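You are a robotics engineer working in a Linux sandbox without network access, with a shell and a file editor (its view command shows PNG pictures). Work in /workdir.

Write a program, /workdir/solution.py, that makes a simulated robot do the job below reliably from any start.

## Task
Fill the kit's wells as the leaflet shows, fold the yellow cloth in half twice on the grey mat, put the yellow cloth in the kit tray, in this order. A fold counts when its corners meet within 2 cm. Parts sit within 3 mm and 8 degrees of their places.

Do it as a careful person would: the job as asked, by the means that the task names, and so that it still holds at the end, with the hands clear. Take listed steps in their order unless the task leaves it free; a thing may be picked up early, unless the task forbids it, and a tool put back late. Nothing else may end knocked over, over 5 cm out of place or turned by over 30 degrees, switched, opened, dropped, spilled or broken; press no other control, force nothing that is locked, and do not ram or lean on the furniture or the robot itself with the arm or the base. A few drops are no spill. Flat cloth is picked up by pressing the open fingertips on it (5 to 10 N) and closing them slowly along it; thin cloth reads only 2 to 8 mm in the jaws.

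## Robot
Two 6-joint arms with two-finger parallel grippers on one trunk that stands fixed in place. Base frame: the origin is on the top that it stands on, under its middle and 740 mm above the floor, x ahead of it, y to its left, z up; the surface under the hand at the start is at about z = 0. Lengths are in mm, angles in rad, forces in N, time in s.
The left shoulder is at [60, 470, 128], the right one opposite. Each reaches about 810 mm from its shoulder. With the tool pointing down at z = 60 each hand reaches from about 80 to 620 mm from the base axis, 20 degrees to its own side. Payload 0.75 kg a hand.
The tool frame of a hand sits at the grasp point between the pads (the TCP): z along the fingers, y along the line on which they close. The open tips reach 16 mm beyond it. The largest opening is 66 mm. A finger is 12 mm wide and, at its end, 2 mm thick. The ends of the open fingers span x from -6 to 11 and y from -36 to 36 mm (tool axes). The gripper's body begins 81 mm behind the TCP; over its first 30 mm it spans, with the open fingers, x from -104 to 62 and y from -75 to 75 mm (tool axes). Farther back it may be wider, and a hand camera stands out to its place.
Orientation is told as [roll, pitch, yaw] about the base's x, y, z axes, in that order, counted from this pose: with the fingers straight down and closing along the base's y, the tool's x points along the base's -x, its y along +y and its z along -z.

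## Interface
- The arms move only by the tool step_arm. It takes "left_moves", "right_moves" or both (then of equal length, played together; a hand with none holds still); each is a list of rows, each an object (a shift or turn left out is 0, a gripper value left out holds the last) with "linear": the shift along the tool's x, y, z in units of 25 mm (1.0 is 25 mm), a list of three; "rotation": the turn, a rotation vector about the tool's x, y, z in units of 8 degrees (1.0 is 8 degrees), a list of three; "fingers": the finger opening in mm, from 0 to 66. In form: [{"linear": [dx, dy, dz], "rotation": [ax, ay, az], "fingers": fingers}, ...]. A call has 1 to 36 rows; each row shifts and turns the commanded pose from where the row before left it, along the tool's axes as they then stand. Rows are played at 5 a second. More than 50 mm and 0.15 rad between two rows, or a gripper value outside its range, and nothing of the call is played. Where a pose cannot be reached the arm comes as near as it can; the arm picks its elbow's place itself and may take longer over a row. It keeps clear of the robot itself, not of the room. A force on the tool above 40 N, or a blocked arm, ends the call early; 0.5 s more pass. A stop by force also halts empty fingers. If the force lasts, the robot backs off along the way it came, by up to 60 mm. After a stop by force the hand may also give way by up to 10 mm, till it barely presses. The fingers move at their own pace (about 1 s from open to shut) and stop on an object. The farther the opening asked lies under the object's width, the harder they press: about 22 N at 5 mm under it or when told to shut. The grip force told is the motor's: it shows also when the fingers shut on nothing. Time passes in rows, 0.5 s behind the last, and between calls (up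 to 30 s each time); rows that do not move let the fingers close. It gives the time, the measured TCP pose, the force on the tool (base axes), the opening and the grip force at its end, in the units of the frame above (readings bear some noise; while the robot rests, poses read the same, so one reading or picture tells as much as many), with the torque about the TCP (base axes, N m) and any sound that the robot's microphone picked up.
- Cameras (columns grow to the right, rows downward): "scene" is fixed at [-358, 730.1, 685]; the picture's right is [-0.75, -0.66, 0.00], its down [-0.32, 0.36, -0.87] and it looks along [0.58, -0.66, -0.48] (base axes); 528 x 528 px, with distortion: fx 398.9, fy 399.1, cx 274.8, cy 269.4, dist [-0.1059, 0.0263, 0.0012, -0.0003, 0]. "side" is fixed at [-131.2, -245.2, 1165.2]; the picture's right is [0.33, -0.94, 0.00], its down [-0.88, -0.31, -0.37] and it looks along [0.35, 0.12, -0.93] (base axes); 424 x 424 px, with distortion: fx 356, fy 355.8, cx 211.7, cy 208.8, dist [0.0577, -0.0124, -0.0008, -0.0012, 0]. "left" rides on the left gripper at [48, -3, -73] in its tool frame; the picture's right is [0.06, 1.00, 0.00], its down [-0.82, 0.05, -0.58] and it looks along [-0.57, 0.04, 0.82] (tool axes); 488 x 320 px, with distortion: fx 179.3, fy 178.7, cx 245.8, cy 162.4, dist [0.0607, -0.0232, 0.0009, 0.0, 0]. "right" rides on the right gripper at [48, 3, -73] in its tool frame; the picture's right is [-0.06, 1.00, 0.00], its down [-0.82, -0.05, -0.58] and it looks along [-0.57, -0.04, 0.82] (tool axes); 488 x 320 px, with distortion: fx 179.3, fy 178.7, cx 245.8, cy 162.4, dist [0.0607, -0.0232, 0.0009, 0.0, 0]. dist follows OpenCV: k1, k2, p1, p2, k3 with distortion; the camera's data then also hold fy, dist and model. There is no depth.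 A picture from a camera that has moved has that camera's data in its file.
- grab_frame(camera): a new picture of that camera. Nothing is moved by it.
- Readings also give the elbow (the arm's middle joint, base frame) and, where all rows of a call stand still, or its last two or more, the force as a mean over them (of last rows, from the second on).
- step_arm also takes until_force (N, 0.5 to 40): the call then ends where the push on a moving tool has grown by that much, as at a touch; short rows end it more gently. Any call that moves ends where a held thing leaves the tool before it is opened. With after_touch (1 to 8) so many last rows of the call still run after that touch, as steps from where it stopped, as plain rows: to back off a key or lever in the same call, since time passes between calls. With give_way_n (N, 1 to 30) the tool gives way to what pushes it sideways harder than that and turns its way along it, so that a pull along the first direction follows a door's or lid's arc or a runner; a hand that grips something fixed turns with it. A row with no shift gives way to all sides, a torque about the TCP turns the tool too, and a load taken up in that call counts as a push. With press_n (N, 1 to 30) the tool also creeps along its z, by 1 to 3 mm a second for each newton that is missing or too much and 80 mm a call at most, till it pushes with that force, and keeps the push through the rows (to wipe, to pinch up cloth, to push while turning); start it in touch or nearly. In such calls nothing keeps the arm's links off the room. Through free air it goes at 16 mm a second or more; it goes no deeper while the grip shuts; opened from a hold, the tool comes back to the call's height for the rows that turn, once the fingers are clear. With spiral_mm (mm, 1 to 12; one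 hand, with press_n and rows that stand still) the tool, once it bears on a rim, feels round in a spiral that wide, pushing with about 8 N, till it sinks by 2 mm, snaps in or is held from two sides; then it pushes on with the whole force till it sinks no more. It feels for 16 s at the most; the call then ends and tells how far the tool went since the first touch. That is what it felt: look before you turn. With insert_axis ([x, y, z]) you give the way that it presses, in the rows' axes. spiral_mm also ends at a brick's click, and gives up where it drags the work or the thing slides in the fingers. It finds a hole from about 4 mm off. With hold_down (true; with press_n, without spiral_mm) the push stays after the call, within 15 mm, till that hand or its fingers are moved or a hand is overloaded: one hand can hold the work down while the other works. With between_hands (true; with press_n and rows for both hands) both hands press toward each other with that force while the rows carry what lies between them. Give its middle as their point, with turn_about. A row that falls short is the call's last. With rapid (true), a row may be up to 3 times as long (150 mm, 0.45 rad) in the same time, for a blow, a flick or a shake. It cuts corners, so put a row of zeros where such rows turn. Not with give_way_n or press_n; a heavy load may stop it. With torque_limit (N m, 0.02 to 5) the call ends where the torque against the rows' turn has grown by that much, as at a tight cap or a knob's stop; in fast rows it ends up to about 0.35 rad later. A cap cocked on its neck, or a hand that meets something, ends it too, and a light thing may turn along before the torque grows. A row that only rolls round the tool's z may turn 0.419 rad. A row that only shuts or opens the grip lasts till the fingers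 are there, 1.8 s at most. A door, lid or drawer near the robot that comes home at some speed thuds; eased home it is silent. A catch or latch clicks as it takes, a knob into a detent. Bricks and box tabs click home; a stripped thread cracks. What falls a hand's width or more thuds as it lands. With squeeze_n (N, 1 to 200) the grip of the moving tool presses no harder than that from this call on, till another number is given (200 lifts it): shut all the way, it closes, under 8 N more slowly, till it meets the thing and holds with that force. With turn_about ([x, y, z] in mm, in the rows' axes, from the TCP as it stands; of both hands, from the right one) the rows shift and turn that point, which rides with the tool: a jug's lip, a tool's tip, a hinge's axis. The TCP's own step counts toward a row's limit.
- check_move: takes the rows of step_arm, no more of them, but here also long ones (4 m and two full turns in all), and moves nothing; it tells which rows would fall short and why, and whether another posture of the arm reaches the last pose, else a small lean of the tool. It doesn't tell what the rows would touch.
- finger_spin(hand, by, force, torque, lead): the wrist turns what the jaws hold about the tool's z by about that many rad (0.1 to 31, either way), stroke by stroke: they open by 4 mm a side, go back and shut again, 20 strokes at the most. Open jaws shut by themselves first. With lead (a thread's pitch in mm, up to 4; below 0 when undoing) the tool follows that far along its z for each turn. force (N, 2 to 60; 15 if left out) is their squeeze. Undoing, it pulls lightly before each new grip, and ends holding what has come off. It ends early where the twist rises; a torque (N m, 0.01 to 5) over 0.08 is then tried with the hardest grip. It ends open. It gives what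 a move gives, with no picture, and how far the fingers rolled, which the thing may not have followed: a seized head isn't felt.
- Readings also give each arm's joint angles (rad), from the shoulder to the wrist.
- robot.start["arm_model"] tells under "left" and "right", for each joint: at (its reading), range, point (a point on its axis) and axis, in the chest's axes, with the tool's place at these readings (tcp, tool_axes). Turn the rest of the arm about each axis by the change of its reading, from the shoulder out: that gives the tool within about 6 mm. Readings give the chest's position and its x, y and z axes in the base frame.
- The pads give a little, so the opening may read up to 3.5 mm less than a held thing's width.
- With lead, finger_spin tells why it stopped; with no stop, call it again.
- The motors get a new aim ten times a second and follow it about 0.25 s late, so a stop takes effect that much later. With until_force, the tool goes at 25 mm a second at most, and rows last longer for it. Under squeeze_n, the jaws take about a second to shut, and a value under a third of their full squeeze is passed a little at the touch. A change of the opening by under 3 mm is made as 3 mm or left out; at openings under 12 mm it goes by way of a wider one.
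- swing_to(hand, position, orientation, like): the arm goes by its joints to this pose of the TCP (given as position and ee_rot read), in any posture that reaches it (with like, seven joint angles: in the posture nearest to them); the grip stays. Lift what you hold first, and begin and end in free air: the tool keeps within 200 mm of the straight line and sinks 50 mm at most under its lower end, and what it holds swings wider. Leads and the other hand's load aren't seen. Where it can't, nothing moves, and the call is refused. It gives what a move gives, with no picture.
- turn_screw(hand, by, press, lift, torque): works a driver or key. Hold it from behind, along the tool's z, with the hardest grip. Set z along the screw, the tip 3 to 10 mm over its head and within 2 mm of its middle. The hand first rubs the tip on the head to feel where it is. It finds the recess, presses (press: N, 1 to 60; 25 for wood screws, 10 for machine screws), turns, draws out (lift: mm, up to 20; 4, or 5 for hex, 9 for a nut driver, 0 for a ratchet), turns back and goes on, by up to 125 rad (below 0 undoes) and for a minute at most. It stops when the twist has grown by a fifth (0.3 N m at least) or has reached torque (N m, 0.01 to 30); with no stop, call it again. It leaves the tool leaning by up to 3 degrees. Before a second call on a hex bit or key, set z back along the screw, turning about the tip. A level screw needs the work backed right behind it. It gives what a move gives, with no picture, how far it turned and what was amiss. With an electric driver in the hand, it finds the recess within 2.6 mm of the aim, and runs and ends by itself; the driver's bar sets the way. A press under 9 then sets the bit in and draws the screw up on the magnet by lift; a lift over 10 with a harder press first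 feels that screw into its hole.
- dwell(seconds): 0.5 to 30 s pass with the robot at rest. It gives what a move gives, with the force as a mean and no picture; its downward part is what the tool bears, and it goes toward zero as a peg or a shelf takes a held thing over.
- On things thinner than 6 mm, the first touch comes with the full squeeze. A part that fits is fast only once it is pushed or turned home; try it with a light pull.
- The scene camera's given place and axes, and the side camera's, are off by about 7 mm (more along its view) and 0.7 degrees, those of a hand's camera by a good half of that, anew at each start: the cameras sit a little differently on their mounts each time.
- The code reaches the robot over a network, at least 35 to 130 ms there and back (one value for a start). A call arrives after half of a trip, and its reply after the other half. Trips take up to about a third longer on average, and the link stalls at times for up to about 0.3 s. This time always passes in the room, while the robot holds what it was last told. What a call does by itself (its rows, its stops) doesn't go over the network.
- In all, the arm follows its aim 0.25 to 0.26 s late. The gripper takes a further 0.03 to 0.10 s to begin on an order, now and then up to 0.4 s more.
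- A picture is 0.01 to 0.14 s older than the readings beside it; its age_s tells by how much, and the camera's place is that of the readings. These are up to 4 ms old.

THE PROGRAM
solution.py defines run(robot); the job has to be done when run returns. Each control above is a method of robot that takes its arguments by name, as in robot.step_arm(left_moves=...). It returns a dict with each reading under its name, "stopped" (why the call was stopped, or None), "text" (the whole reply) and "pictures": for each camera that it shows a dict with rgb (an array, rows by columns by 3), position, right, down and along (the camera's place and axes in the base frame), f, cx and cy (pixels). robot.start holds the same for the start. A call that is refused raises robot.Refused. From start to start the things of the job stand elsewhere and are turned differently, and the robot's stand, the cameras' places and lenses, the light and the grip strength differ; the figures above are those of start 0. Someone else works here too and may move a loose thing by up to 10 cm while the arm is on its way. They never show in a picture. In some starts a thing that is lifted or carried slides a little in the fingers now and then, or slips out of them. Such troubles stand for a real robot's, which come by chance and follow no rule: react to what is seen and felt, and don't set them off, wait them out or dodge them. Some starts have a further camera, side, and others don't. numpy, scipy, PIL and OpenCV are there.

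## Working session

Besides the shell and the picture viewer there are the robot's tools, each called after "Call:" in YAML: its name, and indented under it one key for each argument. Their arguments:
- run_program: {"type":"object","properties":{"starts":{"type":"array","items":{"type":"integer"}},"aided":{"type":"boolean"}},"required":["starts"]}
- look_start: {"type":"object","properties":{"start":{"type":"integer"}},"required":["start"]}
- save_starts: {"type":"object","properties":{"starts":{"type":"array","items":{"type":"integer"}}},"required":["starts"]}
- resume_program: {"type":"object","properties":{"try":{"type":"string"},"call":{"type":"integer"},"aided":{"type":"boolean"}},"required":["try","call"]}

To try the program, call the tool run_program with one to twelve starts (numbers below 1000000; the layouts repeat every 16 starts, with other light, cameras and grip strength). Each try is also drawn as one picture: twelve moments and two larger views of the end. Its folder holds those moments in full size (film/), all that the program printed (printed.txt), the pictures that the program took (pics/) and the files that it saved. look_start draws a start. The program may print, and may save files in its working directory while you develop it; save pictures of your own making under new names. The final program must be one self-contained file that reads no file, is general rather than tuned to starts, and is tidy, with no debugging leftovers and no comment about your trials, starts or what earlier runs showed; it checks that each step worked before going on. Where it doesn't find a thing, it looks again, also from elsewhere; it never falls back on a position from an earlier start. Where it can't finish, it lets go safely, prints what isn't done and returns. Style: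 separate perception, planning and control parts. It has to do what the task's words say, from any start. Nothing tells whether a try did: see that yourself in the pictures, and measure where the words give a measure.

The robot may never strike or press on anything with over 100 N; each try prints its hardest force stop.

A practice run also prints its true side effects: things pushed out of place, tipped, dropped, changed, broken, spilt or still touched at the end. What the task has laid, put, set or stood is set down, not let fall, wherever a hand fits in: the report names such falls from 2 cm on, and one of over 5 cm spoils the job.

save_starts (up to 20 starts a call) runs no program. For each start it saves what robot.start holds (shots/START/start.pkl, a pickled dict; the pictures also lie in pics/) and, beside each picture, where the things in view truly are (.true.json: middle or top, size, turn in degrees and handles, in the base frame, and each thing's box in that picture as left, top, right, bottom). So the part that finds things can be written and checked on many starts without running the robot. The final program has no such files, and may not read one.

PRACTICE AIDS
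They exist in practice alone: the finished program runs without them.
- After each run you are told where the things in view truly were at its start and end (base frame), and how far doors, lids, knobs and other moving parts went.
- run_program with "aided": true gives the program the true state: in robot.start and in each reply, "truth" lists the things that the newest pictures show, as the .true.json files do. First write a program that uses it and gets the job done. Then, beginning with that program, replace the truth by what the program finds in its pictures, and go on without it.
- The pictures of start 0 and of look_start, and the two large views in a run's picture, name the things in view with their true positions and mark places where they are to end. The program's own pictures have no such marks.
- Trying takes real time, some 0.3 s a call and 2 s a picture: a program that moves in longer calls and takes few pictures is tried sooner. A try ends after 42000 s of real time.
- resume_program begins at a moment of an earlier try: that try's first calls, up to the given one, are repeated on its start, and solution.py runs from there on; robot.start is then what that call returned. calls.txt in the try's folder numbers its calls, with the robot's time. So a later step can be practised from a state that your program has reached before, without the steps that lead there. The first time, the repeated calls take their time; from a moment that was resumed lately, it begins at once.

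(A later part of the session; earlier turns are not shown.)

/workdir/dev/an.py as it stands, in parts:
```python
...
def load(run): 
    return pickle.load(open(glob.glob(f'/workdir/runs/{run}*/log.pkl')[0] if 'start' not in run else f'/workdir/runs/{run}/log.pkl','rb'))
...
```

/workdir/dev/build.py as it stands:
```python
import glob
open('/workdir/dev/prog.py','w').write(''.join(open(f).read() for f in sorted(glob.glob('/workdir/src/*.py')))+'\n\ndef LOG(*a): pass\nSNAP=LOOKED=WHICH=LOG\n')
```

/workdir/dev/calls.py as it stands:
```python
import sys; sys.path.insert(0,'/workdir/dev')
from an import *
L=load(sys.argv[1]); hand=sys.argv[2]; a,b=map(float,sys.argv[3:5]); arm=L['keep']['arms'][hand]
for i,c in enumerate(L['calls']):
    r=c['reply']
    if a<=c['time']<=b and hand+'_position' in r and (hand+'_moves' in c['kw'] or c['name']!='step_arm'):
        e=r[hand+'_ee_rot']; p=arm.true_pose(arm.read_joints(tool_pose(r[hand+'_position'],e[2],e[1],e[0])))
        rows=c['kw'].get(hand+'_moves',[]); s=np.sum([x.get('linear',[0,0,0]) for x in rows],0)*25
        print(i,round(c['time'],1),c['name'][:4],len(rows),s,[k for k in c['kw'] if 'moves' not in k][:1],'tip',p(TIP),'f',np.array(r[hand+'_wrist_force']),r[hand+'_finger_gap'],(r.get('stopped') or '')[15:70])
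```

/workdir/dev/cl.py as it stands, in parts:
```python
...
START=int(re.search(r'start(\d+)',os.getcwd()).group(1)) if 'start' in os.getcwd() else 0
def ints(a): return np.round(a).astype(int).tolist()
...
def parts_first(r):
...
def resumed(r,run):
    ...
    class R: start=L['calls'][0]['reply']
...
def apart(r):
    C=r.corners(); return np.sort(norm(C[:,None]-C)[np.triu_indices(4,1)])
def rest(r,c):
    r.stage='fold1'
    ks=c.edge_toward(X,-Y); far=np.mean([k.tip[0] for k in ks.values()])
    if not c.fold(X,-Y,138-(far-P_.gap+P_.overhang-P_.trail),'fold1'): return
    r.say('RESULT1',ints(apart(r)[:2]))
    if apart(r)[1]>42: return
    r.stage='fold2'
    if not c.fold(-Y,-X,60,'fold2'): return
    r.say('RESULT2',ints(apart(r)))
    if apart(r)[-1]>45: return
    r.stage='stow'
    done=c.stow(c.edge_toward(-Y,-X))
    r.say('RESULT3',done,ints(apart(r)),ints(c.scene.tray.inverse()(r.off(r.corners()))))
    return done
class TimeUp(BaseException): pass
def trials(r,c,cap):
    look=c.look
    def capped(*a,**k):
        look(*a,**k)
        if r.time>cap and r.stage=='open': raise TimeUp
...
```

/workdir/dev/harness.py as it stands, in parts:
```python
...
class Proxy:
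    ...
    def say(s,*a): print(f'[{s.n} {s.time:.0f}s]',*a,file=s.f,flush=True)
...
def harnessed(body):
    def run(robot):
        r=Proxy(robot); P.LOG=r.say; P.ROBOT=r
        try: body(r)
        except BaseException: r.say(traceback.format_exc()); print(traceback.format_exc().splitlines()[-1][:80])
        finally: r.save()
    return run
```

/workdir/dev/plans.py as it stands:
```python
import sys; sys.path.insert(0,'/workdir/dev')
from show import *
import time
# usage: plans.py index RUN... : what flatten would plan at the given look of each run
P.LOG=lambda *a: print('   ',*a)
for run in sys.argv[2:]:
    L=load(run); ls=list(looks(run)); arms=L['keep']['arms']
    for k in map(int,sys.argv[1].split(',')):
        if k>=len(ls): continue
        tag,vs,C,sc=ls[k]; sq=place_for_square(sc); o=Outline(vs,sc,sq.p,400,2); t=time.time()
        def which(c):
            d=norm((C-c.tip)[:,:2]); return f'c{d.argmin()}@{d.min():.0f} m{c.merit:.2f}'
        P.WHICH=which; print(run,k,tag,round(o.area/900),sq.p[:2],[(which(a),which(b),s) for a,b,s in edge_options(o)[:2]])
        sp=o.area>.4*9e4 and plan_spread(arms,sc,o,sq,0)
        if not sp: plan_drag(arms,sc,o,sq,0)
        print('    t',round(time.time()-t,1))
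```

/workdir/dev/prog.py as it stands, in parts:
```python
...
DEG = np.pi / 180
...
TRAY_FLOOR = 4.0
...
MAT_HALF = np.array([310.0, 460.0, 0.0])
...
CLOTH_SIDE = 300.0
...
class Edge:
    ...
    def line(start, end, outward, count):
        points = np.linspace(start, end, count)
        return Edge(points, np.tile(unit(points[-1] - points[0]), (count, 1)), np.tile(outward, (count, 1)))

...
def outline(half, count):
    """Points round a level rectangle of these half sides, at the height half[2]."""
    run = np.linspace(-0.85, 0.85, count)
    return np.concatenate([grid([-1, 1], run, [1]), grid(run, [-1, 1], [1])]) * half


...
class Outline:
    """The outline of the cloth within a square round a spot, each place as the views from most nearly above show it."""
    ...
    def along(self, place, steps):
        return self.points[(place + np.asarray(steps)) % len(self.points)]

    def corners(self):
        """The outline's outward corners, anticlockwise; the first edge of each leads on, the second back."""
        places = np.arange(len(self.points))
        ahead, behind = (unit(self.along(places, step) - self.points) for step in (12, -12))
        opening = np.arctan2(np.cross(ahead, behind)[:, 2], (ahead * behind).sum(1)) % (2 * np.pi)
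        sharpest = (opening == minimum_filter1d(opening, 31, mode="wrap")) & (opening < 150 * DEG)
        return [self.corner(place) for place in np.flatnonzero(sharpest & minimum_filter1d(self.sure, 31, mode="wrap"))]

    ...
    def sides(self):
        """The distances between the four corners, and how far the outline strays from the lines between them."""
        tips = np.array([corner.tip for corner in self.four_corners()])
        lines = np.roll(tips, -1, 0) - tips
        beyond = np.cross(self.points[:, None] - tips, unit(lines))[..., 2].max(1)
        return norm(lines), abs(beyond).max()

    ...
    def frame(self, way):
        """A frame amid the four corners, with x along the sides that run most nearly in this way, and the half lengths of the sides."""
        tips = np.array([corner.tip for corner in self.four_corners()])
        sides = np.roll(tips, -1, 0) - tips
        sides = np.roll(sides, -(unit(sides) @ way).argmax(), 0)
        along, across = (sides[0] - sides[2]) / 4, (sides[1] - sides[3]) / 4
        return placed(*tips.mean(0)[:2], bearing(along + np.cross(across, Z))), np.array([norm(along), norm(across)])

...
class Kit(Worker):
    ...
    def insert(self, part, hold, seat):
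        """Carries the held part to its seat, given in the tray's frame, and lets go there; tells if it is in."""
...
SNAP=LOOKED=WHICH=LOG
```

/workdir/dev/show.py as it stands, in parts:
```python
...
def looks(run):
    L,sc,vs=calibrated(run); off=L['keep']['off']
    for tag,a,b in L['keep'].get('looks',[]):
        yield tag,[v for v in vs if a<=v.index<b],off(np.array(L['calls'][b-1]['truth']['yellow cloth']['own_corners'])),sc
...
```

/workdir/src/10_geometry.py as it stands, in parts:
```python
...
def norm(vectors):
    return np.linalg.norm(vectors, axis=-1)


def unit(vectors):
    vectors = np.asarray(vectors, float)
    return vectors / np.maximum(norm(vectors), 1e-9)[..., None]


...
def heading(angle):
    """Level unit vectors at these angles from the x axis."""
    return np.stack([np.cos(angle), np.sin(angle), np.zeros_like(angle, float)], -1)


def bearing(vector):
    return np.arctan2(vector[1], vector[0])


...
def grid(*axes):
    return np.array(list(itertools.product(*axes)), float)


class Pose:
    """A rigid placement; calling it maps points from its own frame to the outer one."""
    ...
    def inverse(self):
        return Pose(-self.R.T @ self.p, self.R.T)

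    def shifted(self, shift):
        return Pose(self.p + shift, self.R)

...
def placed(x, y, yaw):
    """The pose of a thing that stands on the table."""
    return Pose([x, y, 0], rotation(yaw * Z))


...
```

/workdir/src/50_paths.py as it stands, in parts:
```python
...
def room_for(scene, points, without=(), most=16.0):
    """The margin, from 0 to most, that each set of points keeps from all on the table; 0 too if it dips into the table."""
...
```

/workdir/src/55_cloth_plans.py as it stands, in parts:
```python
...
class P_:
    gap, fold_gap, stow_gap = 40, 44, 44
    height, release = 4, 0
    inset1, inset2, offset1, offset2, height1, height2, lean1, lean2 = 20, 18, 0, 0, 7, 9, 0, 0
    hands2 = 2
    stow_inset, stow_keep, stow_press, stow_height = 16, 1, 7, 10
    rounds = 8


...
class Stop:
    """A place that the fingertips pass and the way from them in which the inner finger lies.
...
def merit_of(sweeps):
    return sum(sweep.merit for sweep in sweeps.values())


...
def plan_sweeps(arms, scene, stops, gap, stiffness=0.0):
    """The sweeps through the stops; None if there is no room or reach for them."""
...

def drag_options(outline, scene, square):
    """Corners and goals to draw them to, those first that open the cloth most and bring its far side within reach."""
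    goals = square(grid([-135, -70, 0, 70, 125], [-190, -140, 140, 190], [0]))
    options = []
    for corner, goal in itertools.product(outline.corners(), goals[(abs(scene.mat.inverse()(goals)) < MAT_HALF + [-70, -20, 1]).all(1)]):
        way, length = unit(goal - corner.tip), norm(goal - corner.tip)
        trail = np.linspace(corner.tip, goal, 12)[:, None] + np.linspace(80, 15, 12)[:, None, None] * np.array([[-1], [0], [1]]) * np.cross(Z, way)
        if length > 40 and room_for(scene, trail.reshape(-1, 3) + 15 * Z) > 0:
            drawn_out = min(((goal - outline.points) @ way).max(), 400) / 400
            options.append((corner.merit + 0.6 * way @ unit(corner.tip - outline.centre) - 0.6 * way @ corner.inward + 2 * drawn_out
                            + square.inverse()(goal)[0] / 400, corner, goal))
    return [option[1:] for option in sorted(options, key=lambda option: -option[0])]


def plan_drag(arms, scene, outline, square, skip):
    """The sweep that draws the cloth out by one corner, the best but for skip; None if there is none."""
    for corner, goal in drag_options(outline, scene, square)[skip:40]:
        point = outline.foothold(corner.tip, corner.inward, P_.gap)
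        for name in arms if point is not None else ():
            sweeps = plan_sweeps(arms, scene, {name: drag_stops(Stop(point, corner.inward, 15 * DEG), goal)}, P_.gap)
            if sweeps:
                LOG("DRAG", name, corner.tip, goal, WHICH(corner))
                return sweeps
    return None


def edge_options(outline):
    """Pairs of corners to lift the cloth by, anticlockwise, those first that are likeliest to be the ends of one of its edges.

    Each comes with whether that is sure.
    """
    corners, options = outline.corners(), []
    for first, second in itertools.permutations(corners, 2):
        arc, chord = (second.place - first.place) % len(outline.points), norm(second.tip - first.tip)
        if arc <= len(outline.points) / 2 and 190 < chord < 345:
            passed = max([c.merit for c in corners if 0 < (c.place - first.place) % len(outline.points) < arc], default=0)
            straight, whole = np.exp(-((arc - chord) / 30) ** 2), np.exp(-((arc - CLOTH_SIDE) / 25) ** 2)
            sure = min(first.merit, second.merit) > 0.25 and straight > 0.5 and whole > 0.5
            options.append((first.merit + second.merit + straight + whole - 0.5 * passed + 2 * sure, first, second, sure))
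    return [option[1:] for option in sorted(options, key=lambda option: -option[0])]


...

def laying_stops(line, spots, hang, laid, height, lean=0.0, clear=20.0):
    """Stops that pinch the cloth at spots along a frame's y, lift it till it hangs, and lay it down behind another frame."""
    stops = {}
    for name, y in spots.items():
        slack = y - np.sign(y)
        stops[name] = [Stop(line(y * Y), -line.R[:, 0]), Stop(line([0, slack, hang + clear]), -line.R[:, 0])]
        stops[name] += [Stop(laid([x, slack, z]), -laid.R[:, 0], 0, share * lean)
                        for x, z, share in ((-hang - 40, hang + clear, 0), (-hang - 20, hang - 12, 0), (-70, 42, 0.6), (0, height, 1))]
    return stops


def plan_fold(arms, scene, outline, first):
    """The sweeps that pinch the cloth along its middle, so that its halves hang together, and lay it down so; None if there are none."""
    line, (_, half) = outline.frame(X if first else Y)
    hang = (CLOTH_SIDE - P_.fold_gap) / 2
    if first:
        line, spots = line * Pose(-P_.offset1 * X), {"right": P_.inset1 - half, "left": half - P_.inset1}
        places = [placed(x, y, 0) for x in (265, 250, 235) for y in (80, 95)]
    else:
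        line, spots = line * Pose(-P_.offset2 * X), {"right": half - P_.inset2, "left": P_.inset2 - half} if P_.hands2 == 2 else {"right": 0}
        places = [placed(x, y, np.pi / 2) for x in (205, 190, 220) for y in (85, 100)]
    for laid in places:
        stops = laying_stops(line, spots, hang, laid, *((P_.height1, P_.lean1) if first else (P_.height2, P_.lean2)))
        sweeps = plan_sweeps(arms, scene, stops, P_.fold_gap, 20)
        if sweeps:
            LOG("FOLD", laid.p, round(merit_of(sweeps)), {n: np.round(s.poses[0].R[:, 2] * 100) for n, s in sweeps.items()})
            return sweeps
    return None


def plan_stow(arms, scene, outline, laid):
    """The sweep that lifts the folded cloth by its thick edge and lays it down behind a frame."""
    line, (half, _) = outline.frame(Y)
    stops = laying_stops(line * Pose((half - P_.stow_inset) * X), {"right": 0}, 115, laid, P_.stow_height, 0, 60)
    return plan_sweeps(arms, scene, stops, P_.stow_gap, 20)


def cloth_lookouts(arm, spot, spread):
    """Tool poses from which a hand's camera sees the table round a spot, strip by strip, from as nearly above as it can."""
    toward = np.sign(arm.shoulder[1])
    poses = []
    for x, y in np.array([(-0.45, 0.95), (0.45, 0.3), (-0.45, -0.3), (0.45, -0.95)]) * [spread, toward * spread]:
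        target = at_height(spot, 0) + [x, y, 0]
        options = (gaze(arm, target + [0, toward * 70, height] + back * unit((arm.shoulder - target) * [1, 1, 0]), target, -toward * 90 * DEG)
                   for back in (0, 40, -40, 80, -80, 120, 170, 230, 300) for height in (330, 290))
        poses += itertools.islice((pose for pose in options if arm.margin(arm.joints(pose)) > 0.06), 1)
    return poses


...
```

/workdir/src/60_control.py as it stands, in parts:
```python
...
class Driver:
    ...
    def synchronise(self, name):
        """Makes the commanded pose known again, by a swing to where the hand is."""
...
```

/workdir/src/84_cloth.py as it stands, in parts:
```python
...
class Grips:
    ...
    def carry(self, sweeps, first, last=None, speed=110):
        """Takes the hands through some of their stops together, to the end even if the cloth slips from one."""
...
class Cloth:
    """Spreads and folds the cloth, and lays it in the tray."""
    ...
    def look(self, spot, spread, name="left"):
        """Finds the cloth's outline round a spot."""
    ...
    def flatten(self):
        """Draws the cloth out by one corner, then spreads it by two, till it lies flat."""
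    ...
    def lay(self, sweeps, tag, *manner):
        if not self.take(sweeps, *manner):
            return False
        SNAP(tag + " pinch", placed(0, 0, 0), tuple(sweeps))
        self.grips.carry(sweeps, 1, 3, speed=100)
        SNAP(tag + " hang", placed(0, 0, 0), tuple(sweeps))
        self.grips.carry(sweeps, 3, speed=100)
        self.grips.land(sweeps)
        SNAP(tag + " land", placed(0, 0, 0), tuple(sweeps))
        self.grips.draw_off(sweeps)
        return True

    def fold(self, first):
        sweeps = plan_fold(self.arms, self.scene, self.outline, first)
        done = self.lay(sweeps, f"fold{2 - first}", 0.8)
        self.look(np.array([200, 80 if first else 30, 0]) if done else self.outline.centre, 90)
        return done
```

```bash
cd /workdir && python3 - <<'E'
s=open('src/55_cloth_plans.py').read()
a=s.index('def drag_options'); b=s.index('def plan_drag')
s=s[:a]+'''def drag_options(outline, scene, square):
    """Corners and goals to draw them to, those first that open the cloth most and bring its far side within reach."""
    goals = square(grid([-135, -70, 0, 70, 125, 150, 175], [-190, -140, 130, 160, 190], [0]))
    options = []
    for corner, goal in itertools.product(outline.corners(), goals[(abs(scene.mat.inverse()(goals)) < MAT_HALF + [-70, -20, 1]).all(1)]):
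        way, length = unit(goal - corner.tip), norm(goal - corner.tip)
        trail = np.linspace(corner.tip, goal, 12)[:, None] + np.linspace(70, 15, 12)[:, None, None] * np.array([[-1], [0], [1]]) * np.cross(Z, way)
        if length > 60 and room_for(scene, trail.reshape(-1, 3) + 15 * Z) > 0:
            drawn_out = min(((goal - outline.points) @ way).max(), 400) / 400
            farthest = square.inverse()(goal + CLOTH_SIDE * heading(bearing(way) + np.array([-142, 142]) * DEG))[:, 0].max()
            options.append((corner.merit + 0.6 * way @ unit(corner.tip - outline.centre) - 0.4 * way @ corner.inward + 2 * drawn_out
                            - abs(farthest - 120) / 150, corner, goal))
    return [option[1:] for option in sorted(options, key=lambda option: -option[0])]


'''+s[b:]
s=s.replace('''            straight, whole = np.exp(-((arc - chord) / 30) ** 2), np.exp(-((arc - CLOTH_SIDE) / 25) ** 2)
            sure = min(first.merit, second.merit) > 0.25 and straight > 0.5 and whole > 0.5
''','''            bow = abs(np.cross(outline.along(first.place, np.arange(arc)) - first.tip, unit(second.tip - first.tip))[:, 2]).max()
            straight, whole = np.exp(-(bow / 30) ** 2), np.exp(-((arc - CLOTH_SIDE) / 25) ** 2)
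            sure = min(first.merit, second.merit) > 0.2 and bow < 13 and whole > 0.5
''').replace("inset1, inset2, offset1, offset2, height1, height2, lean1, lean2 = 20, 18, 0, 0,","inset1, inset2, offset1, offset2, height1, height2, lean1, lean2 = 20, 18, 2.5, 3,")
open('src/55_cloth_plans.py','w').write(s)
E
python3 dev/build.py; python3 dev/plans.py 0,1 018_start33 018_start34 018_start35 018_start39 018_start41 018_start42 2>&1 | cut -c1-200; python3 dev/plans.py 0 018_start32 018_start36 018_start37 018_start40 2>&1 | cut -c1-200
cat > /tmp/t.py <<'E'
import sys; sys.path.insert(0,'/workdir/dev')
from show import *
import time
P.LOG=lambda *a: print('   ',*a)
L=load('020_start20'); ls=list(looks('020_start20')); arms=L['keep']['arms']
for sc2,ar in [(None,arms)]+[(load(f'018_start{s}')['keep']['scene'],load(f'018_start{s}')['keep']['arms']) for s in (34,40)]:
  for k in (0,1,2):
    tag,vs,C,sc=ls[k]; o=Outline(vs,sc,np.array([220,120,0]),400,2); t=time.time(); sc=sc2 or sc
    f,h=o.frame(X if k==0 else Y); print(tag,f.p,f.yaw/DEG,h,C.mean(0))
    if k<2:
        for n in ((2,) if k==0 else (2,1)):
            P_.hands2=n; print(bool(plan_fold(ar,sc,o,k==0)))
    else: print([(s:=plan_stow(ar,sc,o,l)) and merit_of(s) for l in (placed(205,70,np.pi/2),sc.tray*placed(-34,50,np.pi/2).shifted(4*Z))])
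    print(time.time()-t)
E
python3 /tmp/t.py
```

```text
018_start33 0 heap 23 [230. 165.] [('c2@81 m0.75', 'c3@5 m0.78', np.False_)]
    DRAG left [199.9 188.9   0. ] [300. 355.   0.] c3@5 m0.78
    t 3.6
018_start33 1 open 59 [230. 165.] [('c2@74 m0.39', 'c3@6 m0.64', np.False_), ('c3@6 m0.64', 'c0@3 m0.00', np.False_)]
    SPREAD -1 False -37 ('right', 'left') [(array([293.2, 103.9]), 'c2@74 m0.39'), (array([345.9, 383.7]), 'c3@6 m0.64')]
    t 13.3
018_start34 0 heap 23 [200. 195.] [('c2@79 m0.60', 'c3@3 m0.80', np.False_), ('c0@31 m0.47', 'c2@79 m0.60', np.False_)]
    DRAG left [167.9 154.9   0. ] [ 65. 355.   0.] c0@31 m0.47
    t 3.5
018_start34 1 open 55 [200. 195.] [('c3@19 m0.65', 'c0@5 m0.57', np.False_), ('c2@80 m0.41', 'c3@19 m0.65', np.False_)]
    SPREAD -1 False -56 ('right', 'left') [(array([369.8,  98.5]), 'c2@80 m0.41'), (array([396.8, 372.8]), 'c3@19 m0.65')]
    t 10.8
018_start35 0 heap 22 [230. 165.] [('c2@64 m0.23', 'c3@3 m0.90', np.False_)]
    DRAG left [280.4 198.6   0. ] [405. 325.   0.] c3@3 m0.90
    t 3.5
018_start35 1 open 63 [230. 165.] [('c2@1 m0.74', 'c3@7 m0.29', np.True_), ('c0@49 m0.01', 'c2@1 m0.74', np.False_)]
    SPREAD -1 False -51 ('left', 'right') [(array([351.1, 382.9]), 'c3@7 m0.29'), (array([155.2, 166.4]), 'c0@20 m0.20')]
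    t 11.3
018_start39 0 heap 27 [230. 165.] [('c2@30 m0.64', 'c3@3 m0.87', np.False_), ('c3@105 m0.05', 'c1@65 m0.77', np.False_)]
    DRAG left [284.6 181.8   0. ] [405. 295.   0.] c3@3 m0.87
    t 3.0
018_start39 1 open 64 [230. 165.] [('c2@3 m0.75', 'c3@10 m0.22', np.True_), ('c1@58 m0.15', 'c2@3 m0.75', np.False_)]
    SPREAD 1 True -50 ('right', 'left') [(array([391.9,  60.4]), 'c2@3 m0.75'), (array([404.1, 338.1]), 'c3@10 m0.22')]
    t 9.3
018_start41 0 heap 22 [215. 175.] [('c2@72 m0.21', 'c3@4 m0.86', np.False_)]
    DRAG left [274.2 193.6   0. ] [390. 305.   0.] c3@4 m0.86
    t 2.9
018_start41 1 open 63 [215. 175.] [('c2@3 m0.76', 'c3@6 m0.51', np.True_), ('c0@44 m0.24', 'c2@3 m0.76', np.False_)]
    DRAG left [128.1 160.5   0. ] [80. 35.  0.] c0@44 m0.24
    t 4.2
018_start42 0 heap 19 [230. 165.] []
    DRAG left [201.1 143.9   0. ] [355. 325.   0.] c3@55 m0.55
    t 3.6
018_start42 1 open 66 [230. 165.] [('c1@1 m0.92', 'c2@41 m0.95', np.False_), ('c2@41 m0.95', 'c3@3 m0.77', np.False_)]
    SPREAD -1 False -43 ('right', 'left') [(array([364.4, 117.9]), 'c2@41 m0.95'), (array([390.7, 372.9]), 'c3@3 m0.77')]
    t 12.8
018_start32 0 heap 31 [225. 165.] [('c2@6 m0.64', 'c3@3 m0.78', np.False_), ('c0@26 m0.36', 'c2@6 m0.64', np.False_)]
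    DRAG left [213.3 156.9   0. ] [350. 325.   0.] c3@3 m0.78
    t 3.4
018_start36 0 heap 28 [210. 185.] [('c2@7 m0.76', 'c3@3 m0.82', np.False_), ('c0@9 m0.19', 'c2@7 m0.76', np.False_)]
    DRAG left [226.9 197.7   0. ] [360. 345.   0.] c3@3 m0.82
    t 3.3
018_start37 0 heap 20 [230. 165.] []
    DRAG left [176.5 139.7   0. ] [ 95. 355.   0.] c0@9 m0.08
    t 3.5
018_start40 0 heap 23 [185. 200.] [('c2@87 m0.72', 'c3@5 m0.86', np.False_), ('c0@29 m0.46', 'c2@87 m0.72', np.False_)]
    DRAG left [230.5 168.8   0. ] [360. 330.   0.] c3@5 m0.86
    t 3.1
heap [243.  176.9   0. ] 6.060798841952196 [144.8 139.6] [241.8 176.9   5. ]
    FOLD [265.  80.   0.] -27 {'right': array([   0.,    0., -100.]), 'left': array([   0.,    0., -100.])}
True
3.40008282661438
fold1 [208.   79.3   0. ] 90.98488608039499 [145.1  70.8] [141.   81.1   6.8]
    FOLD [205.  85.   0.] -53 {'right': array([   0.,    0., -100.]), 'left': array([-36.,  -1., -93.])}
True
    FOLD [205.  85.   0.] -5 {'right': array([   0.,    0., -100.])}
True
5.8166797161102295
fold2 [197.1  38.6   0. ] 88.97766519037503 [72.  71.3] [132.5 -20.9   7. ]
[np.float64(-12.0832785265203), np.float64(-16.264637153952737)]
3.9172401428222656
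heap [243.  176.9   0. ] 6.060798841952196 [144.8 139.6] [241.8 176.9   5. ]
    FOLD [265.  80.   0.] -37 {'right': array([   0.,    0., -100.]), 'left': array([   0.,    0., -100.])}
True
4.077606201171875
fold1 [208.   79.3   0. ] 90.98488608039499 [145.1  70.8] [141.   81.1   6.8]
    not clear between
    FOLD [205. 100.   0.] -68 {'right': array([   0.,    0., -100.]), 'left': array([-36.,  -1., -93.])}
True
    FOLD [205.  85.   0.] -6 {'right': array([   0.,    0., -100.])}
True
9.655380249023438
fold2 [197.1  38.6   0. ] 88.97766519037503 [72.  71.3] [132.5 -20.9   7. ]
[np.float64(-12.497832638230177), np.float64(-16.946588962514838)]
2.4610891342163086
heap [243.  176.9   0. ] 6.060798841952196 [144.8 139.6] [241.8 176.9   5. ]
    FOLD [265.  80.   0.] -29 {'left': array([   0.,    0., -100.]), 'right': array([ -1.,  12., -99.])}
True
3.605278968811035
fold1 [208.   79.3   0. ] 90.98488608039499 [145.1  70.8] [141.   81.1   6.8]
False
    FOLD [205.  85.   0.] -6 {'right': array([   0.,    0., -100.])}
True
2.316957950592041
fold2 [197.1  38.6   0. ] 88.97766519037503 [72.  71.3] [132.5 -20.9   7. ]
    not clear between
[np.float64(-15.59759678454493), None]
2.8722870349884033
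```

```bash
cd /workdir && python3 - <<'E'
s=open('src/55_cloth_plans.py').read()
s=s.replace('''            options.append((corner.merit + 0.6 * way @ unit(corner.tip - outline.centre) - 0.4 * way @ corner.inward + 2 * drawn_out
                            - abs(farthest - 120) / 150, corner, goal))''','''            options.append((corner.merit + 0.6 * way @ unit(corner.tip - outline.centre) - 0.4 * way @ corner.inward + 2 * drawn_out
                            + 0.8 * way @ square.R[:, 0] - abs(farthest - 120) / 150, corner, goal))''')
a=s.index('def laying_stops'); b=s.index('def plan_fold')
s=s[:a]+'''def laying_stops(line, spots, hang, laid, height, lean=0.0, by_way_of=()):
    """Stops that pinch the cloth at spots along a frame's y, lift it till it hangs, and lay it down behind another frame."""
    stops = {}
    for name, y in spots.items():
        slack = y - np.sign(y)
        stops[name] = [Stop(line(y * Y), -line.R[:, 0]), Stop(line([0, slack, hang + 20]), -line.R[:, 0])]
        stops[name] += [Stop(point, -laid.R[:, 0]) for point in by_way_of]
        stops[name] += [Stop(laid([x, slack, z]), -laid.R[:, 0], 0, share * lean)
                        for x, z, share in ((-hang - 40, hang + 20, 0), (-hang - 20, hang - 12, 0), (-70, 42, 0.6), (0, height, 1))]
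    return stops


'''+s[b:]
a=s.index('def plan_stow'); b=s.index('def cloth_lookouts')
s=s[:a]+'''def plan_stow(arms, scene, outline, laid=None):
    """The sweep that lifts the folded cloth by its thick edge and lays it in the tray's bay."""
    line, (half, _) = outline.frame(Y)
    over = () if laid else scene.tray([[40, 225, 245], [0, 110, 245], [-32, -70, 200]])
    laid = laid or scene.tray * placed(-32, 62, np.pi / 2).shifted(TRAY_FLOOR * Z)
    stops = laying_stops(line * Pose((half - P_.stow_inset) * X), {"right": 0}, 122, laid, P_.stow_height, 0, over)
    return plan_sweeps(arms, scene, stops, P_.stow_gap, 20)


'''+s[b:]
open('src/55_cloth_plans.py','w').write(s)
s=open('src/84_cloth.py').read()
s=s.replace('''        self.grips.carry(sweeps, 1, 3, speed=100)
        SNAP(tag + " hang", placed(0, 0, 0), tuple(sweeps))
        self.grips.carry(sweeps, 3, speed=100)
''','''        self.grips.carry(sweeps, 1, -3, speed=100)
        SNAP(tag + " hang", placed(0, 0, 0), tuple(sweeps))
        self.grips.carry(sweeps, -3, speed=100)
''')
open('src/84_cloth.py','w').write(s)
s=open('dev/cl.py').read()
s=s[:s.index('def rest(r,c)')]+'''class TimeUp(BaseException): pass
def stack(r,tag,frame=None):
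    C=r.off(r.corners()); C=C[np.argsort(C[:,2])]; r.say(tag,ints(apart(r)),ints((C-C.mean(0)*[1,1,0])),'flat',round(max(norm((C[:,None]-C)[...,:2]).ravel())))
    return apart(r)[-1]
'''
open('dev/cl.py','w').write(s)
E
cat > solution.py <<'E'
import sys; sys.path.insert(0,'/workdir/dev')
from cl import *
def body(r):
    k=START%12; rng=np.random.default_rng(START)
    d,scene,views=parts_first(r)
    press,slide=d.press,d.slide_fingers; seq=[0]
    def press2(names,force):
        if not seq[0]:
            try: return press(names,force)
            except r.Refused as e:
                r.say('REFUSED',e); seq[0]=1
                for n in names: d.synchronise(n)
        for n in names: press([n],force)
    def slide2(sides,gap,**o):
        if seq[0] and o:
            for n in sides: slide({n:sides[n]},gap,**o)
        else: slide(sides,gap,**o)
    d.press,d.slide_fingers=press2,slide2
    c=Cloth(d,scene,views); look=c.look
    def capped(*a,**kw):
        look(*a,**kw)
        if r.time>640 and r.stage=='open': raise TimeUp
    c.look=capped
    P_.release=k%3; r.say('release',P_.release,'square',c.square.p)
    STOW=[(16,1,44,7),(16,0,44,7),(10,1,36,4),(30,0,44,7)]
    try:
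        c.look(c.outline.centre,130)
        for trial in range(4):
            r.stage='open'
            if not c.flatten(): continue
            r.say('FLAT'); r.stage='fold1'
            if not c.fold(True): continue
            r.say('RESULT1',ints(apart(r)[:2]))
            if apart(r)[1]>40: continue
            r.stage='fold2'; P_.hands2=2-(k//3+trial)%2
            if P_.hands2==2 and not plan_fold(c.arms,scene,c.outline,False): P_.hands2=1
            if not c.fold(False): continue
            worst=stack(r,f'RESULT2 hands {P_.hands2}')
            for j in range(2):
                if worst>42: break
                last=j==1 and r.time>480
                v=(k+j*(1+k//4)+trial)%4; P_.stow_inset,P_.stow_keep,P_.stow_gap,P_.stow_press=STOW[v]; r.stage=f'stow{v}'
                sw=plan_stow(c.arms,scene,c.outline,None if last else placed(205,75,np.pi/2))
                if not c.lay(sw,r.stage,1.5,P_.stow_keep,P_.stow_press): r.say('no stow',bool(sw)); break
                c.look(scene.tray([-40,0,0]),50,'right') if last else c.look(np.array([200,30,0]),90)
                worst=stack(r,f'RESULT3 v{v} tray {last}')
                if last: return
            if r.time>600: return
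    except TimeUp: r.say('time up')
run=harnessed(body)
E
cp solution.py exps/021.py; python3 dev/build.py; sed -i 's/for l in (placed(205,70,np.pi\/2),sc.tray.*)\])/for l in (placed(205,75,np.pi\/2),None)])/' /tmp/t.py; python3 /tmp/t.py | grep -A1 'fold2\|clear'; python3 dev/plans.py 0 018_start34 018_start37 2>&1 | cut -c1-200; python3 -c "import solution"
```

```text
fold2 [197.1  38.6   0. ] 88.97766519037503 [72.  71.3] [132.5 -20.9   7. ]
[np.float64(-11.622994118819232), np.float64(-21.198870703054567)]
--
    not clear between
    FOLD [205. 100.   0.] -68 {'right': array([   0.,    0., -100.]), 'left': array([-36.,  -1., -93.])}
--
fold2 [197.1  38.6   0. ] 88.97766519037503 [72.  71.3] [132.5 -20.9   7. ]
[np.float64(-12.05092456238189), np.float64(-21.459376946304364)]
--
fold2 [197.1  38.6   0. ] 88.97766519037503 [72.  71.3] [132.5 -20.9   7. ]
[np.float64(-15.061736025870909), np.float64(-29.970414763863317)]
018_start34 0 heap 23 [200. 195.] [('c2@79 m0.60', 'c3@3 m0.80', np.False_), ('c0@31 m0.47', 'c2@79 m0.60', np.False_)]
    DRAG left [273.7 183.    0. ] [375. 325.   0.] c3@3 m0.80
    t 3.7
018_start37 0 heap 20 [230. 165.] []
    DRAG left [199.3 144.4   0. ] [405. 325.   0.] c0@31 m0.13
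    t 3.9
```

```bash
cd /workdir && cat > solution.py <<'E'
import sys; sys.path.insert(0,'/workdir/dev')
from cl import *
def body(r):
    d,scene,views=resumed(r,'013_start20'); c=Cloth(d,scene,views)
    c.look(c.square.p,150); r.stage='open'; P_.rounds=1; flat=c.is_flat; c.is_flat=lambda: False
    c.flatten(); r.say('flat',flat())
    if not flat(): return
    r.stage='fold1'; c.fold(True); r.say('RESULT1',ints(apart(r)[:2]))
    r.stage='fold2'; P_.hands2=1; c.fold(False); stack(r,'RESULT2')
    r.stage='stow'; c.lay(plan_stow(c.arms,scene,c.outline),'stow',1.5,1,7); c.look(scene.tray([-40,0,0]),50,'right'); stack(r,'RESULT3')
run=harnessed(body)
E
```

```text
(no output)
```

Call:
resume_program:
  try: "013_start20"
  call: 230
  aided: true

```text
start 20: the program ran to its end; ended at 426 s after 40 calls; force stops 0; side effects: none; picture: runs/021_start20/film.png
truly, at the start (base frame, mm): swab tube middle [264.0, -8.0, 42.0], turned 162.0 degrees; air blower middle [323.0, -110.0, 49.0], turned -92.0 degrees; dust brush middle [325.0, -4.0, 35.0], turned -9.0 degrees; spray bottle middle [334.0, -186.0, 51.0], turned 121.0 degrees; putty jar middle [325.0, -302.0, 23.0], turned 23.0 degrees; yellow cloth middle [151.0, 102.0, 20.0], its own corners [[68.0, 150.0, 6.0], [132.0, 86.0, 1.0], [170.0, -30.0, 27.0], [228.0, 200.0, 1.0]], 31% lying open; grey mat top [272.0, -70.0, 0.0], turned -90.0 degrees; kit tray top [93.0, -220.0, 4.0], turned -90.0 degrees; leaflet middle [500.0, -136.0, 133.0], turned -92.0 degrees; kit tray middle [125.0, -220.0, 15.0], turned -90.0 degrees
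truly, at the end (base frame, mm): swab tube middle [226.0, -277.0, 46.0], turned 148.0 degrees; air blower middle [227.0, -228.0, 53.0], turned -92.0 degrees; dust brush middle [226.0, -320.0, 39.0], turned -39.0 degrees; spray bottle middle [225.0, -123.0, 55.0], turned 136.0 degrees; putty jar middle [226.0, -175.0, 27.0], turned 53.0 degrees; yellow cloth middle [200.0, 166.0, 6.0], its own corners [[329.0, 305.0, 5.0], [90.0, 310.0, 1.0], [95.0, 21.0, 1.0], [316.0, 24.0, 1.0]], 77% lying open; grey mat top [272.0, -70.0, 0.0], turned -90.0 degrees; kit tray top [93.0, -220.0, 4.0], turned -90.0 degrees; kit tray middle [125.0, -220.0, 15.0], turned -90.0 degrees; leaflet middle [500.0, -136.0, 133.0], turned -92.0 degrees
```

```bash
cd /workdir; cut -c1-260 runs/021_start20/log.txt
```

```text
[12 360s] LOOK heap 4 [[376, 329, 7], [85, 308, 11], [112, 13, 1], [394, 57, 1]] [273, 285, 292, 296, 399, 411] 0.98 13.0 | seen 94 [291, 291, 281, 276] 10
[12 360s] SPREAD -1 True -37 ('left', 'right') [(array([ 84.5, 303.2]), 'c1@5 m0.71'), (array([113.7,  14.7]), 'c2@2 m0.82')]
[16 382s] bare 2140 0
[17 382s] bare 2330 0
[21 401s] pinched {'left': (array([-0.7, -1.2,  4.8]), 10, 2.4), 'right': (array([-0. , -0.7,  1.2]), 8, 2.4)}
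[26 405s] open hang [[152, 109, 85], [131, 125, 320], [133, -156, 318], [148, -161, 107]] [[139, 112, 337], [138, -153, 338]] [2.4, 2.4]
[29 412s] landed {'left': (array([ 0.2,  0.8, -1.2]), 2.4), 'right': (array([ 0.2,  0.3, -2. ]), 2.2)}
[40 426s] LOOK open 4 [[330, 305, 5], [91, 309, 1], [96, 20, 1], [317, 24, 1]] [221, 239, 281, 289, 365, 368] 0.77 31.0 | seen 73 [235, 287, 214, 283] 17
[40 426s] flat False
[40 426s] real 405
```

```bash
cd /workdir && sed -i 's/options.append((first.merit + second.merit + straight + whole - 0.5 \* passed + 2 \* sure, first, second, sure))/far = unit(second.tip - first.tip)[1]\n            options.append((first.merit + second.merit + straight + whole - 0.5 * passed + sure * (3 + far), first, second, sure))/' src/55_cloth_plans.py && python3 dev/build.py && python3 - <<'E'
s=open('solution.py').read()
s=s.replace('''    c.flatten(); r.say('flat',flat())
    if not flat(): return
''','')
open('solution.py','w').write(s)
E
```

```text
(no output)
```

Call:
resume_program:
  try: "013_start20"
  call: 230
  aided: true

```text
start 20: the program ran to its end; ended at 474 s after 87 calls; force stops 0; side effects: none; picture: runs/022_start20/film.png
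truly, at the start (base frame, mm): swab tube middle [264.0, -8.0, 42.0], turned 162.0 degrees; air blower middle [323.0, -110.0, 49.0], turned -92.0 degrees; dust brush middle [325.0, -4.0, 35.0], turned -9.0 degrees; spray bottle middle [334.0, -186.0, 51.0], turned 121.0 degrees; putty jar middle [325.0, -302.0, 23.0], turned 23.0 degrees; yellow cloth middle [151.0, 102.0, 20.0], its own corners [[68.0, 150.0, 6.0], [132.0, 86.0, 1.0], [170.0, -30.0, 27.0], [228.0, 200.0, 1.0]], 31% lying open; grey mat top [272.0, -70.0, 0.0], turned -90.0 degrees; kit tray top [93.0, -220.0, 4.0], turned -90.0 degrees; leaflet middle [500.0, -136.0, 133.0], turned -92.0 degrees; kit tray middle [125.0, -220.0, 15.0], turned -90.0 degrees
truly, at the end (base frame, mm): swab tube middle [226.0, -277.0, 46.0], turned 148.0 degrees; air blower middle [227.0, -228.0, 53.0], turned -92.0 degrees; dust brush middle [226.0, -320.0, 39.0], turned -39.0 degrees; spray bottle middle [225.0, -123.0, 55.0], turned 136.0 degrees; putty jar middle [226.0, -175.0, 27.0], turned 53.0 degrees; yellow cloth middle [211.0, 81.0, 3.0], its own corners [[134.0, 227.0, 1.0], [130.0, 213.0, 8.0], [166.0, -77.0, 1.0], [151.0, -56.0, 13.0]], 51% lying open; grey mat top [272.0, -70.0, 0.0], turned -90.0 degrees; kit tray top [93.0, -220.0, 4.0], turned -90.0 degrees; scrap tray middle [237.0, 685.0, 12.0], turned -90.0 degrees; leaflet middle [500.0, -136.0, 133.0], turned -92.0 degrees; kit tray middle [125.0, -220.0, 15.0], turned -90.0 degrees; new charging board middle [107.0, 700.0, 15.0], turned -90.0 degrees; parts board middle [107.0, 700.0, 7.0], turned -90.0 degrees
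```

```bash
cd /workdir; cut -c1-230 runs/022_start20/log.txt;  python3 dev/orth.py 'open|fold|stow' 4 175 0.9 021_start20 022_start20
```

```text
[12 360s] LOOK heap 4 [[376, 329, 7], [85, 308, 11], [112, 13, 1], [394, 57, 1]] [273, 285, 292, 296, 399, 411] 0.98 13.0 | seen 94 [292, 291, 280, 275] 9
[12 360s] FOLD [265.  80.   0.] -27 {'right': array([   0.,    0., -100.]), 'left': array([   0.,    0., -100.])}
[16 375s] bare 3006 0
[17 375s] bare 1312 0
[25 393s] STOP stopped in row 9 (right hand): the held thing left the tool; the commanded pose is now the measured one
[26 397s] pinched {'right': (array([-2. ,  0.4,  4.7]), 11, 2.4), 'left': (array([0.9, 1.1, 5.3]), 11, 2.2)}
[28 397s] fold1 pinch [[356, 336, 3], [104, 303, 10], [148, 9, 1], [378, 51, 1]] [[236, 286, 3], [254, 69, 1]] [2.2, 2.4]
[31 401s] fold1 hang [[110, 223, 14], [75, 212, 15], [76, -79, 31], [96, -51, 16]] [[99, 199, 147], [96, -42, 142]] [1.9, 2.4]
[34 406s] landed {'right': (array([-0.8, -1.7, -3. ]), 2.2), 'left': (array([ 1.1, -1.2,  1.3]), 1.9)}
[36 406s] fold1 land [[136, 226, 1], [132, 216, 8], [153, -80, 1], [143, -59, 12]] [[266, 199, 8], [264, -42, 4]] [1.9, 2.2]
[48 423s] LOOK fold1 4 [[135, 223, 1], [131, 210, 8], [169, -85, 1], [155, -63, 13]] [15, 29, 274, 287, 297, 310] 0.51 14.0 | seen 48 [139, 306, 127, 287] 19
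[48 423s] RESULT1 [15, 29]
[48 423s] FOLD [205.  85.   0.] -6 {'right': array([   0.,    0., -100.])}
[51 433s] bare 1916 0
[59 444s] pinched {'right': (array([-0.7,  2.3,  4.5]), 10, 0.0)}
[59 444s] MISSED
[70 459s] LOOK fold2 4 [[135, 226, 1], [131, 212, 8], [168, -78, 1], [153, -57, 13]] [16, 28, 270, 284, 292, 306] 0.51 17.0 | seen 48 [138, 301, 127, 291] 19
[70 459s] RESULT2 [16, 28, 270, 284, 292, 306] [[-12, 150, 1], [21, -154, 1], [-16, 136, 8], [6, -133, 13]] flat 306
[87 474s] LOOK stow 8 [[135, 226, 1], [131, 212, 8], [168, -78, 1], [153, -57, 13]] [16, 28, 270, 284, 292, 306] 0.51 17.0 | seen 46 [137, 297, 137, 268] 18
[87 474s] RESULT3 [16, 28, 270, 284, 292, 306] [[-12, 150, 1], [21, -154, 1], [-16, 136, 8], [6, -133, 13]] flat 306
[87 474s] real 488
```

View /tmp/s.png

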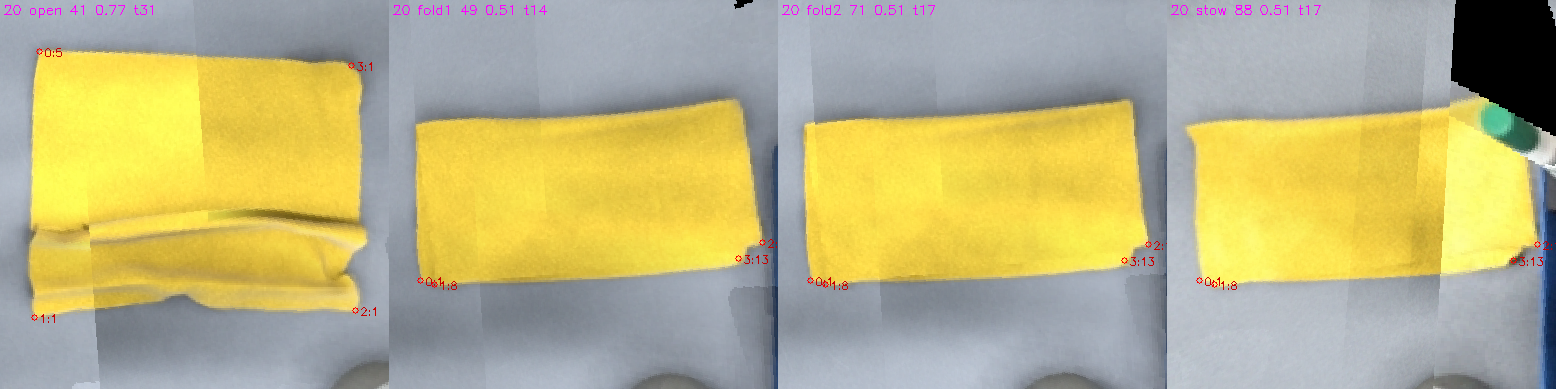

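```bash
cd /workdir && python3 dev/calls.py 022_start20 right 376 398 | cut -c1-150; python3 dev/calls.py 022_start20 left 382 398 | cut -c1-150; echo; python3 dev/calls.py 022_start20 right 433 446 | cut -c1-150; python3 - <<'E'
import sys; sys.path.insert(0,'dev')
from an import *
L=load('022_start20')
for i in range(52,62):
    c=L['calls'][i]; r=c['reply']
    if 'right_ee_rot' in r: print(i,r['right_ee_rot'],np.round(c['truth']['yellow cloth']['own_corners']).astype(int).tolist(),c['truth']['yellow cloth']['top_z'],c['kw'].get('press_n'))
E
```

```text
18 376.8 step 4 [ 3.6 -3.  62.6] [] tip [247.9  55.2  32. ] f [1.1 1.3 2.5] 44.0 
19 378.2 step 4 [ 3.3 -8.8 19.3] [] tip [253.   52.5  11.9] f [-0.4  1.2  2.9] 44.0 
20 379.0 step 1 [-4.4  7.  -1.5] [] tip [252.4  52.7   9.8] f [0.8 0.6 2.1] 44.0 
21 379.8 step 1 [-2.8  1.3 -2.5] [] tip [249.6  54.1  10. ] f [ -3.3 -11.2  -1.3] 44.0 
22 380.6 step 1 [ 1.2 -3.7 -0.2] [] tip [250.   55.3  11.2] f [-1.3 -5.3  1. ] 44.0 
23 381.4 step 1 [ 2.6 -2.3 -0.1] [] tip [249.9  54.2  12.2] f [-1.  -2.2  1.2] 44.0 
24 382.8 step 4 [-0. -0.  0.] ['press_n'] tip [250.7  55.9   4.8] f [-1.1  1.3  2.9] 44.0 
25 392.8 step 11 [-0. -0. -0.] ['press_n'] tip [253.1  58.9   1.1] f [0.5 2.3 2.2] 4.6 9 (right hand): the held thing left the tool; the comma
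26 396.6 step 3 [ -5.4   3.8 -23.6] ['press_n'] tip [253.7  69.4   1.2] f [-0.6 -2.8 10.7] 2.4 
24 382.8 step 4 [0. 0. 0.] ['press_n'] tip [229.3 294.8   5.4] f [-0.6 -1.1  2.6] 44.0 
25 392.8 step 11 [-0.  0.  0.] ['press_n'] tip [231.7 293.5   3. ] f [-1.3  0.   2. ] 4.3 9 (right hand): the held thing left the tool; the comma
26 396.6 step 3 [  6.   -3.1 -10.1] ['press_n'] tip [236.1 286.5   2.7] f [-2.6  2.8 11.1] 2.2 

52 434.1 step 4 [ 3.1  2.8 62.6] [] tip [217.2  69.8  30.9] f [-1.  -4.3  1.3] 43.5 
53 435.3 step 3 [ 8.3 -2.  18.2] [] tip [221.3  73.9  13.7] f [-0.9  0.8  2.9] 43.5 
54 436.1 step 1 [-6.8 -1.7 -8.5] [] tip [220.1  70.3   6.1] f [ 5.  13.7 -0.1] 43.5 
55 437.3 step 3 [-0.2 -6.3 -7.7] [] tip [220.   74.4  10.7] f [ 0.5 -0.2 -3.4] 43.5 
56 438.1 step 1 [-1.4  5.5  4.7] [] tip [218.5  72.3   8.9] f [ 4.7 14.5 -1.9] 43.5 
57 438.9 step 1 [ 4.9 -0.4 -0.9] [] tip [218.   72.8   8.9] f [ 1.1  8.6 -1.7] 43.5 
58 440.3 step 4 [0. 0. 0.] ['press_n'] tip [218.6  75.2   4.6] f [ 2.2  9.6 -0.1] 43.5 
59 444.1 step 11 [-0. -0. -0.] ['press_n'] tip [220.7  79.8   1.1] f [2.9 7.5 9.5] 0.0 
52 [-0.004, -0.063, 3.126] [[134, 224, 1], [130, 211, 8], [167, -84, 1], [153, -62, 13]] 14.0 None
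53 [-0.014, -0.065, 3.117] [[134, 224, 1], [130, 211, 8], [167, -84, 1], [153, -62, 13]] 14.0 None
54 [-0.003, -0.068, 3.115] [[134, 224, 1], [130, 211, 8], [167, -84, 1], [153, -62, 13]] 14.0 None
55 [-0.018, -0.063, 3.119] [[134, 224, 1], [130, 211, 8], [167, -84, 1], [153, -62, 13]] 14.0 None
56 [-0.009, -0.065, 3.121] [[134, 224, 1], [130, 211, 8], [167, -84, 1], [153, -62, 13]] 14.0 None
57 [-0.012, -0.066, 3.121] [[134, 224, 1], [130, 211, 8], [167, -84, 1], [153, -62, 13]] 14.0 None
58 [-0.028, -0.061, 3.122] [[134, 224, 1], [130, 211, 8], [167, -84, 1], [153, -62, 13]] 14.0 7
59 [-0.058, -0.05, 3.122] [[131, 236, 1], [128, 224, 8], [168, -63, 1], [153, -42, 13]] 19.0 7
60 [-0.058, -0.05, 3.124] [[134, 227, 1], [130, 213, 8], [166, -76, 1], [151, -55, 13]] 17.0 None
61 [-0.047, -0.056, 3.137] [[134, 227, 1], [130, 213, 8], [166, -77, 1], [151, -56, 13]] 17.0 None
```

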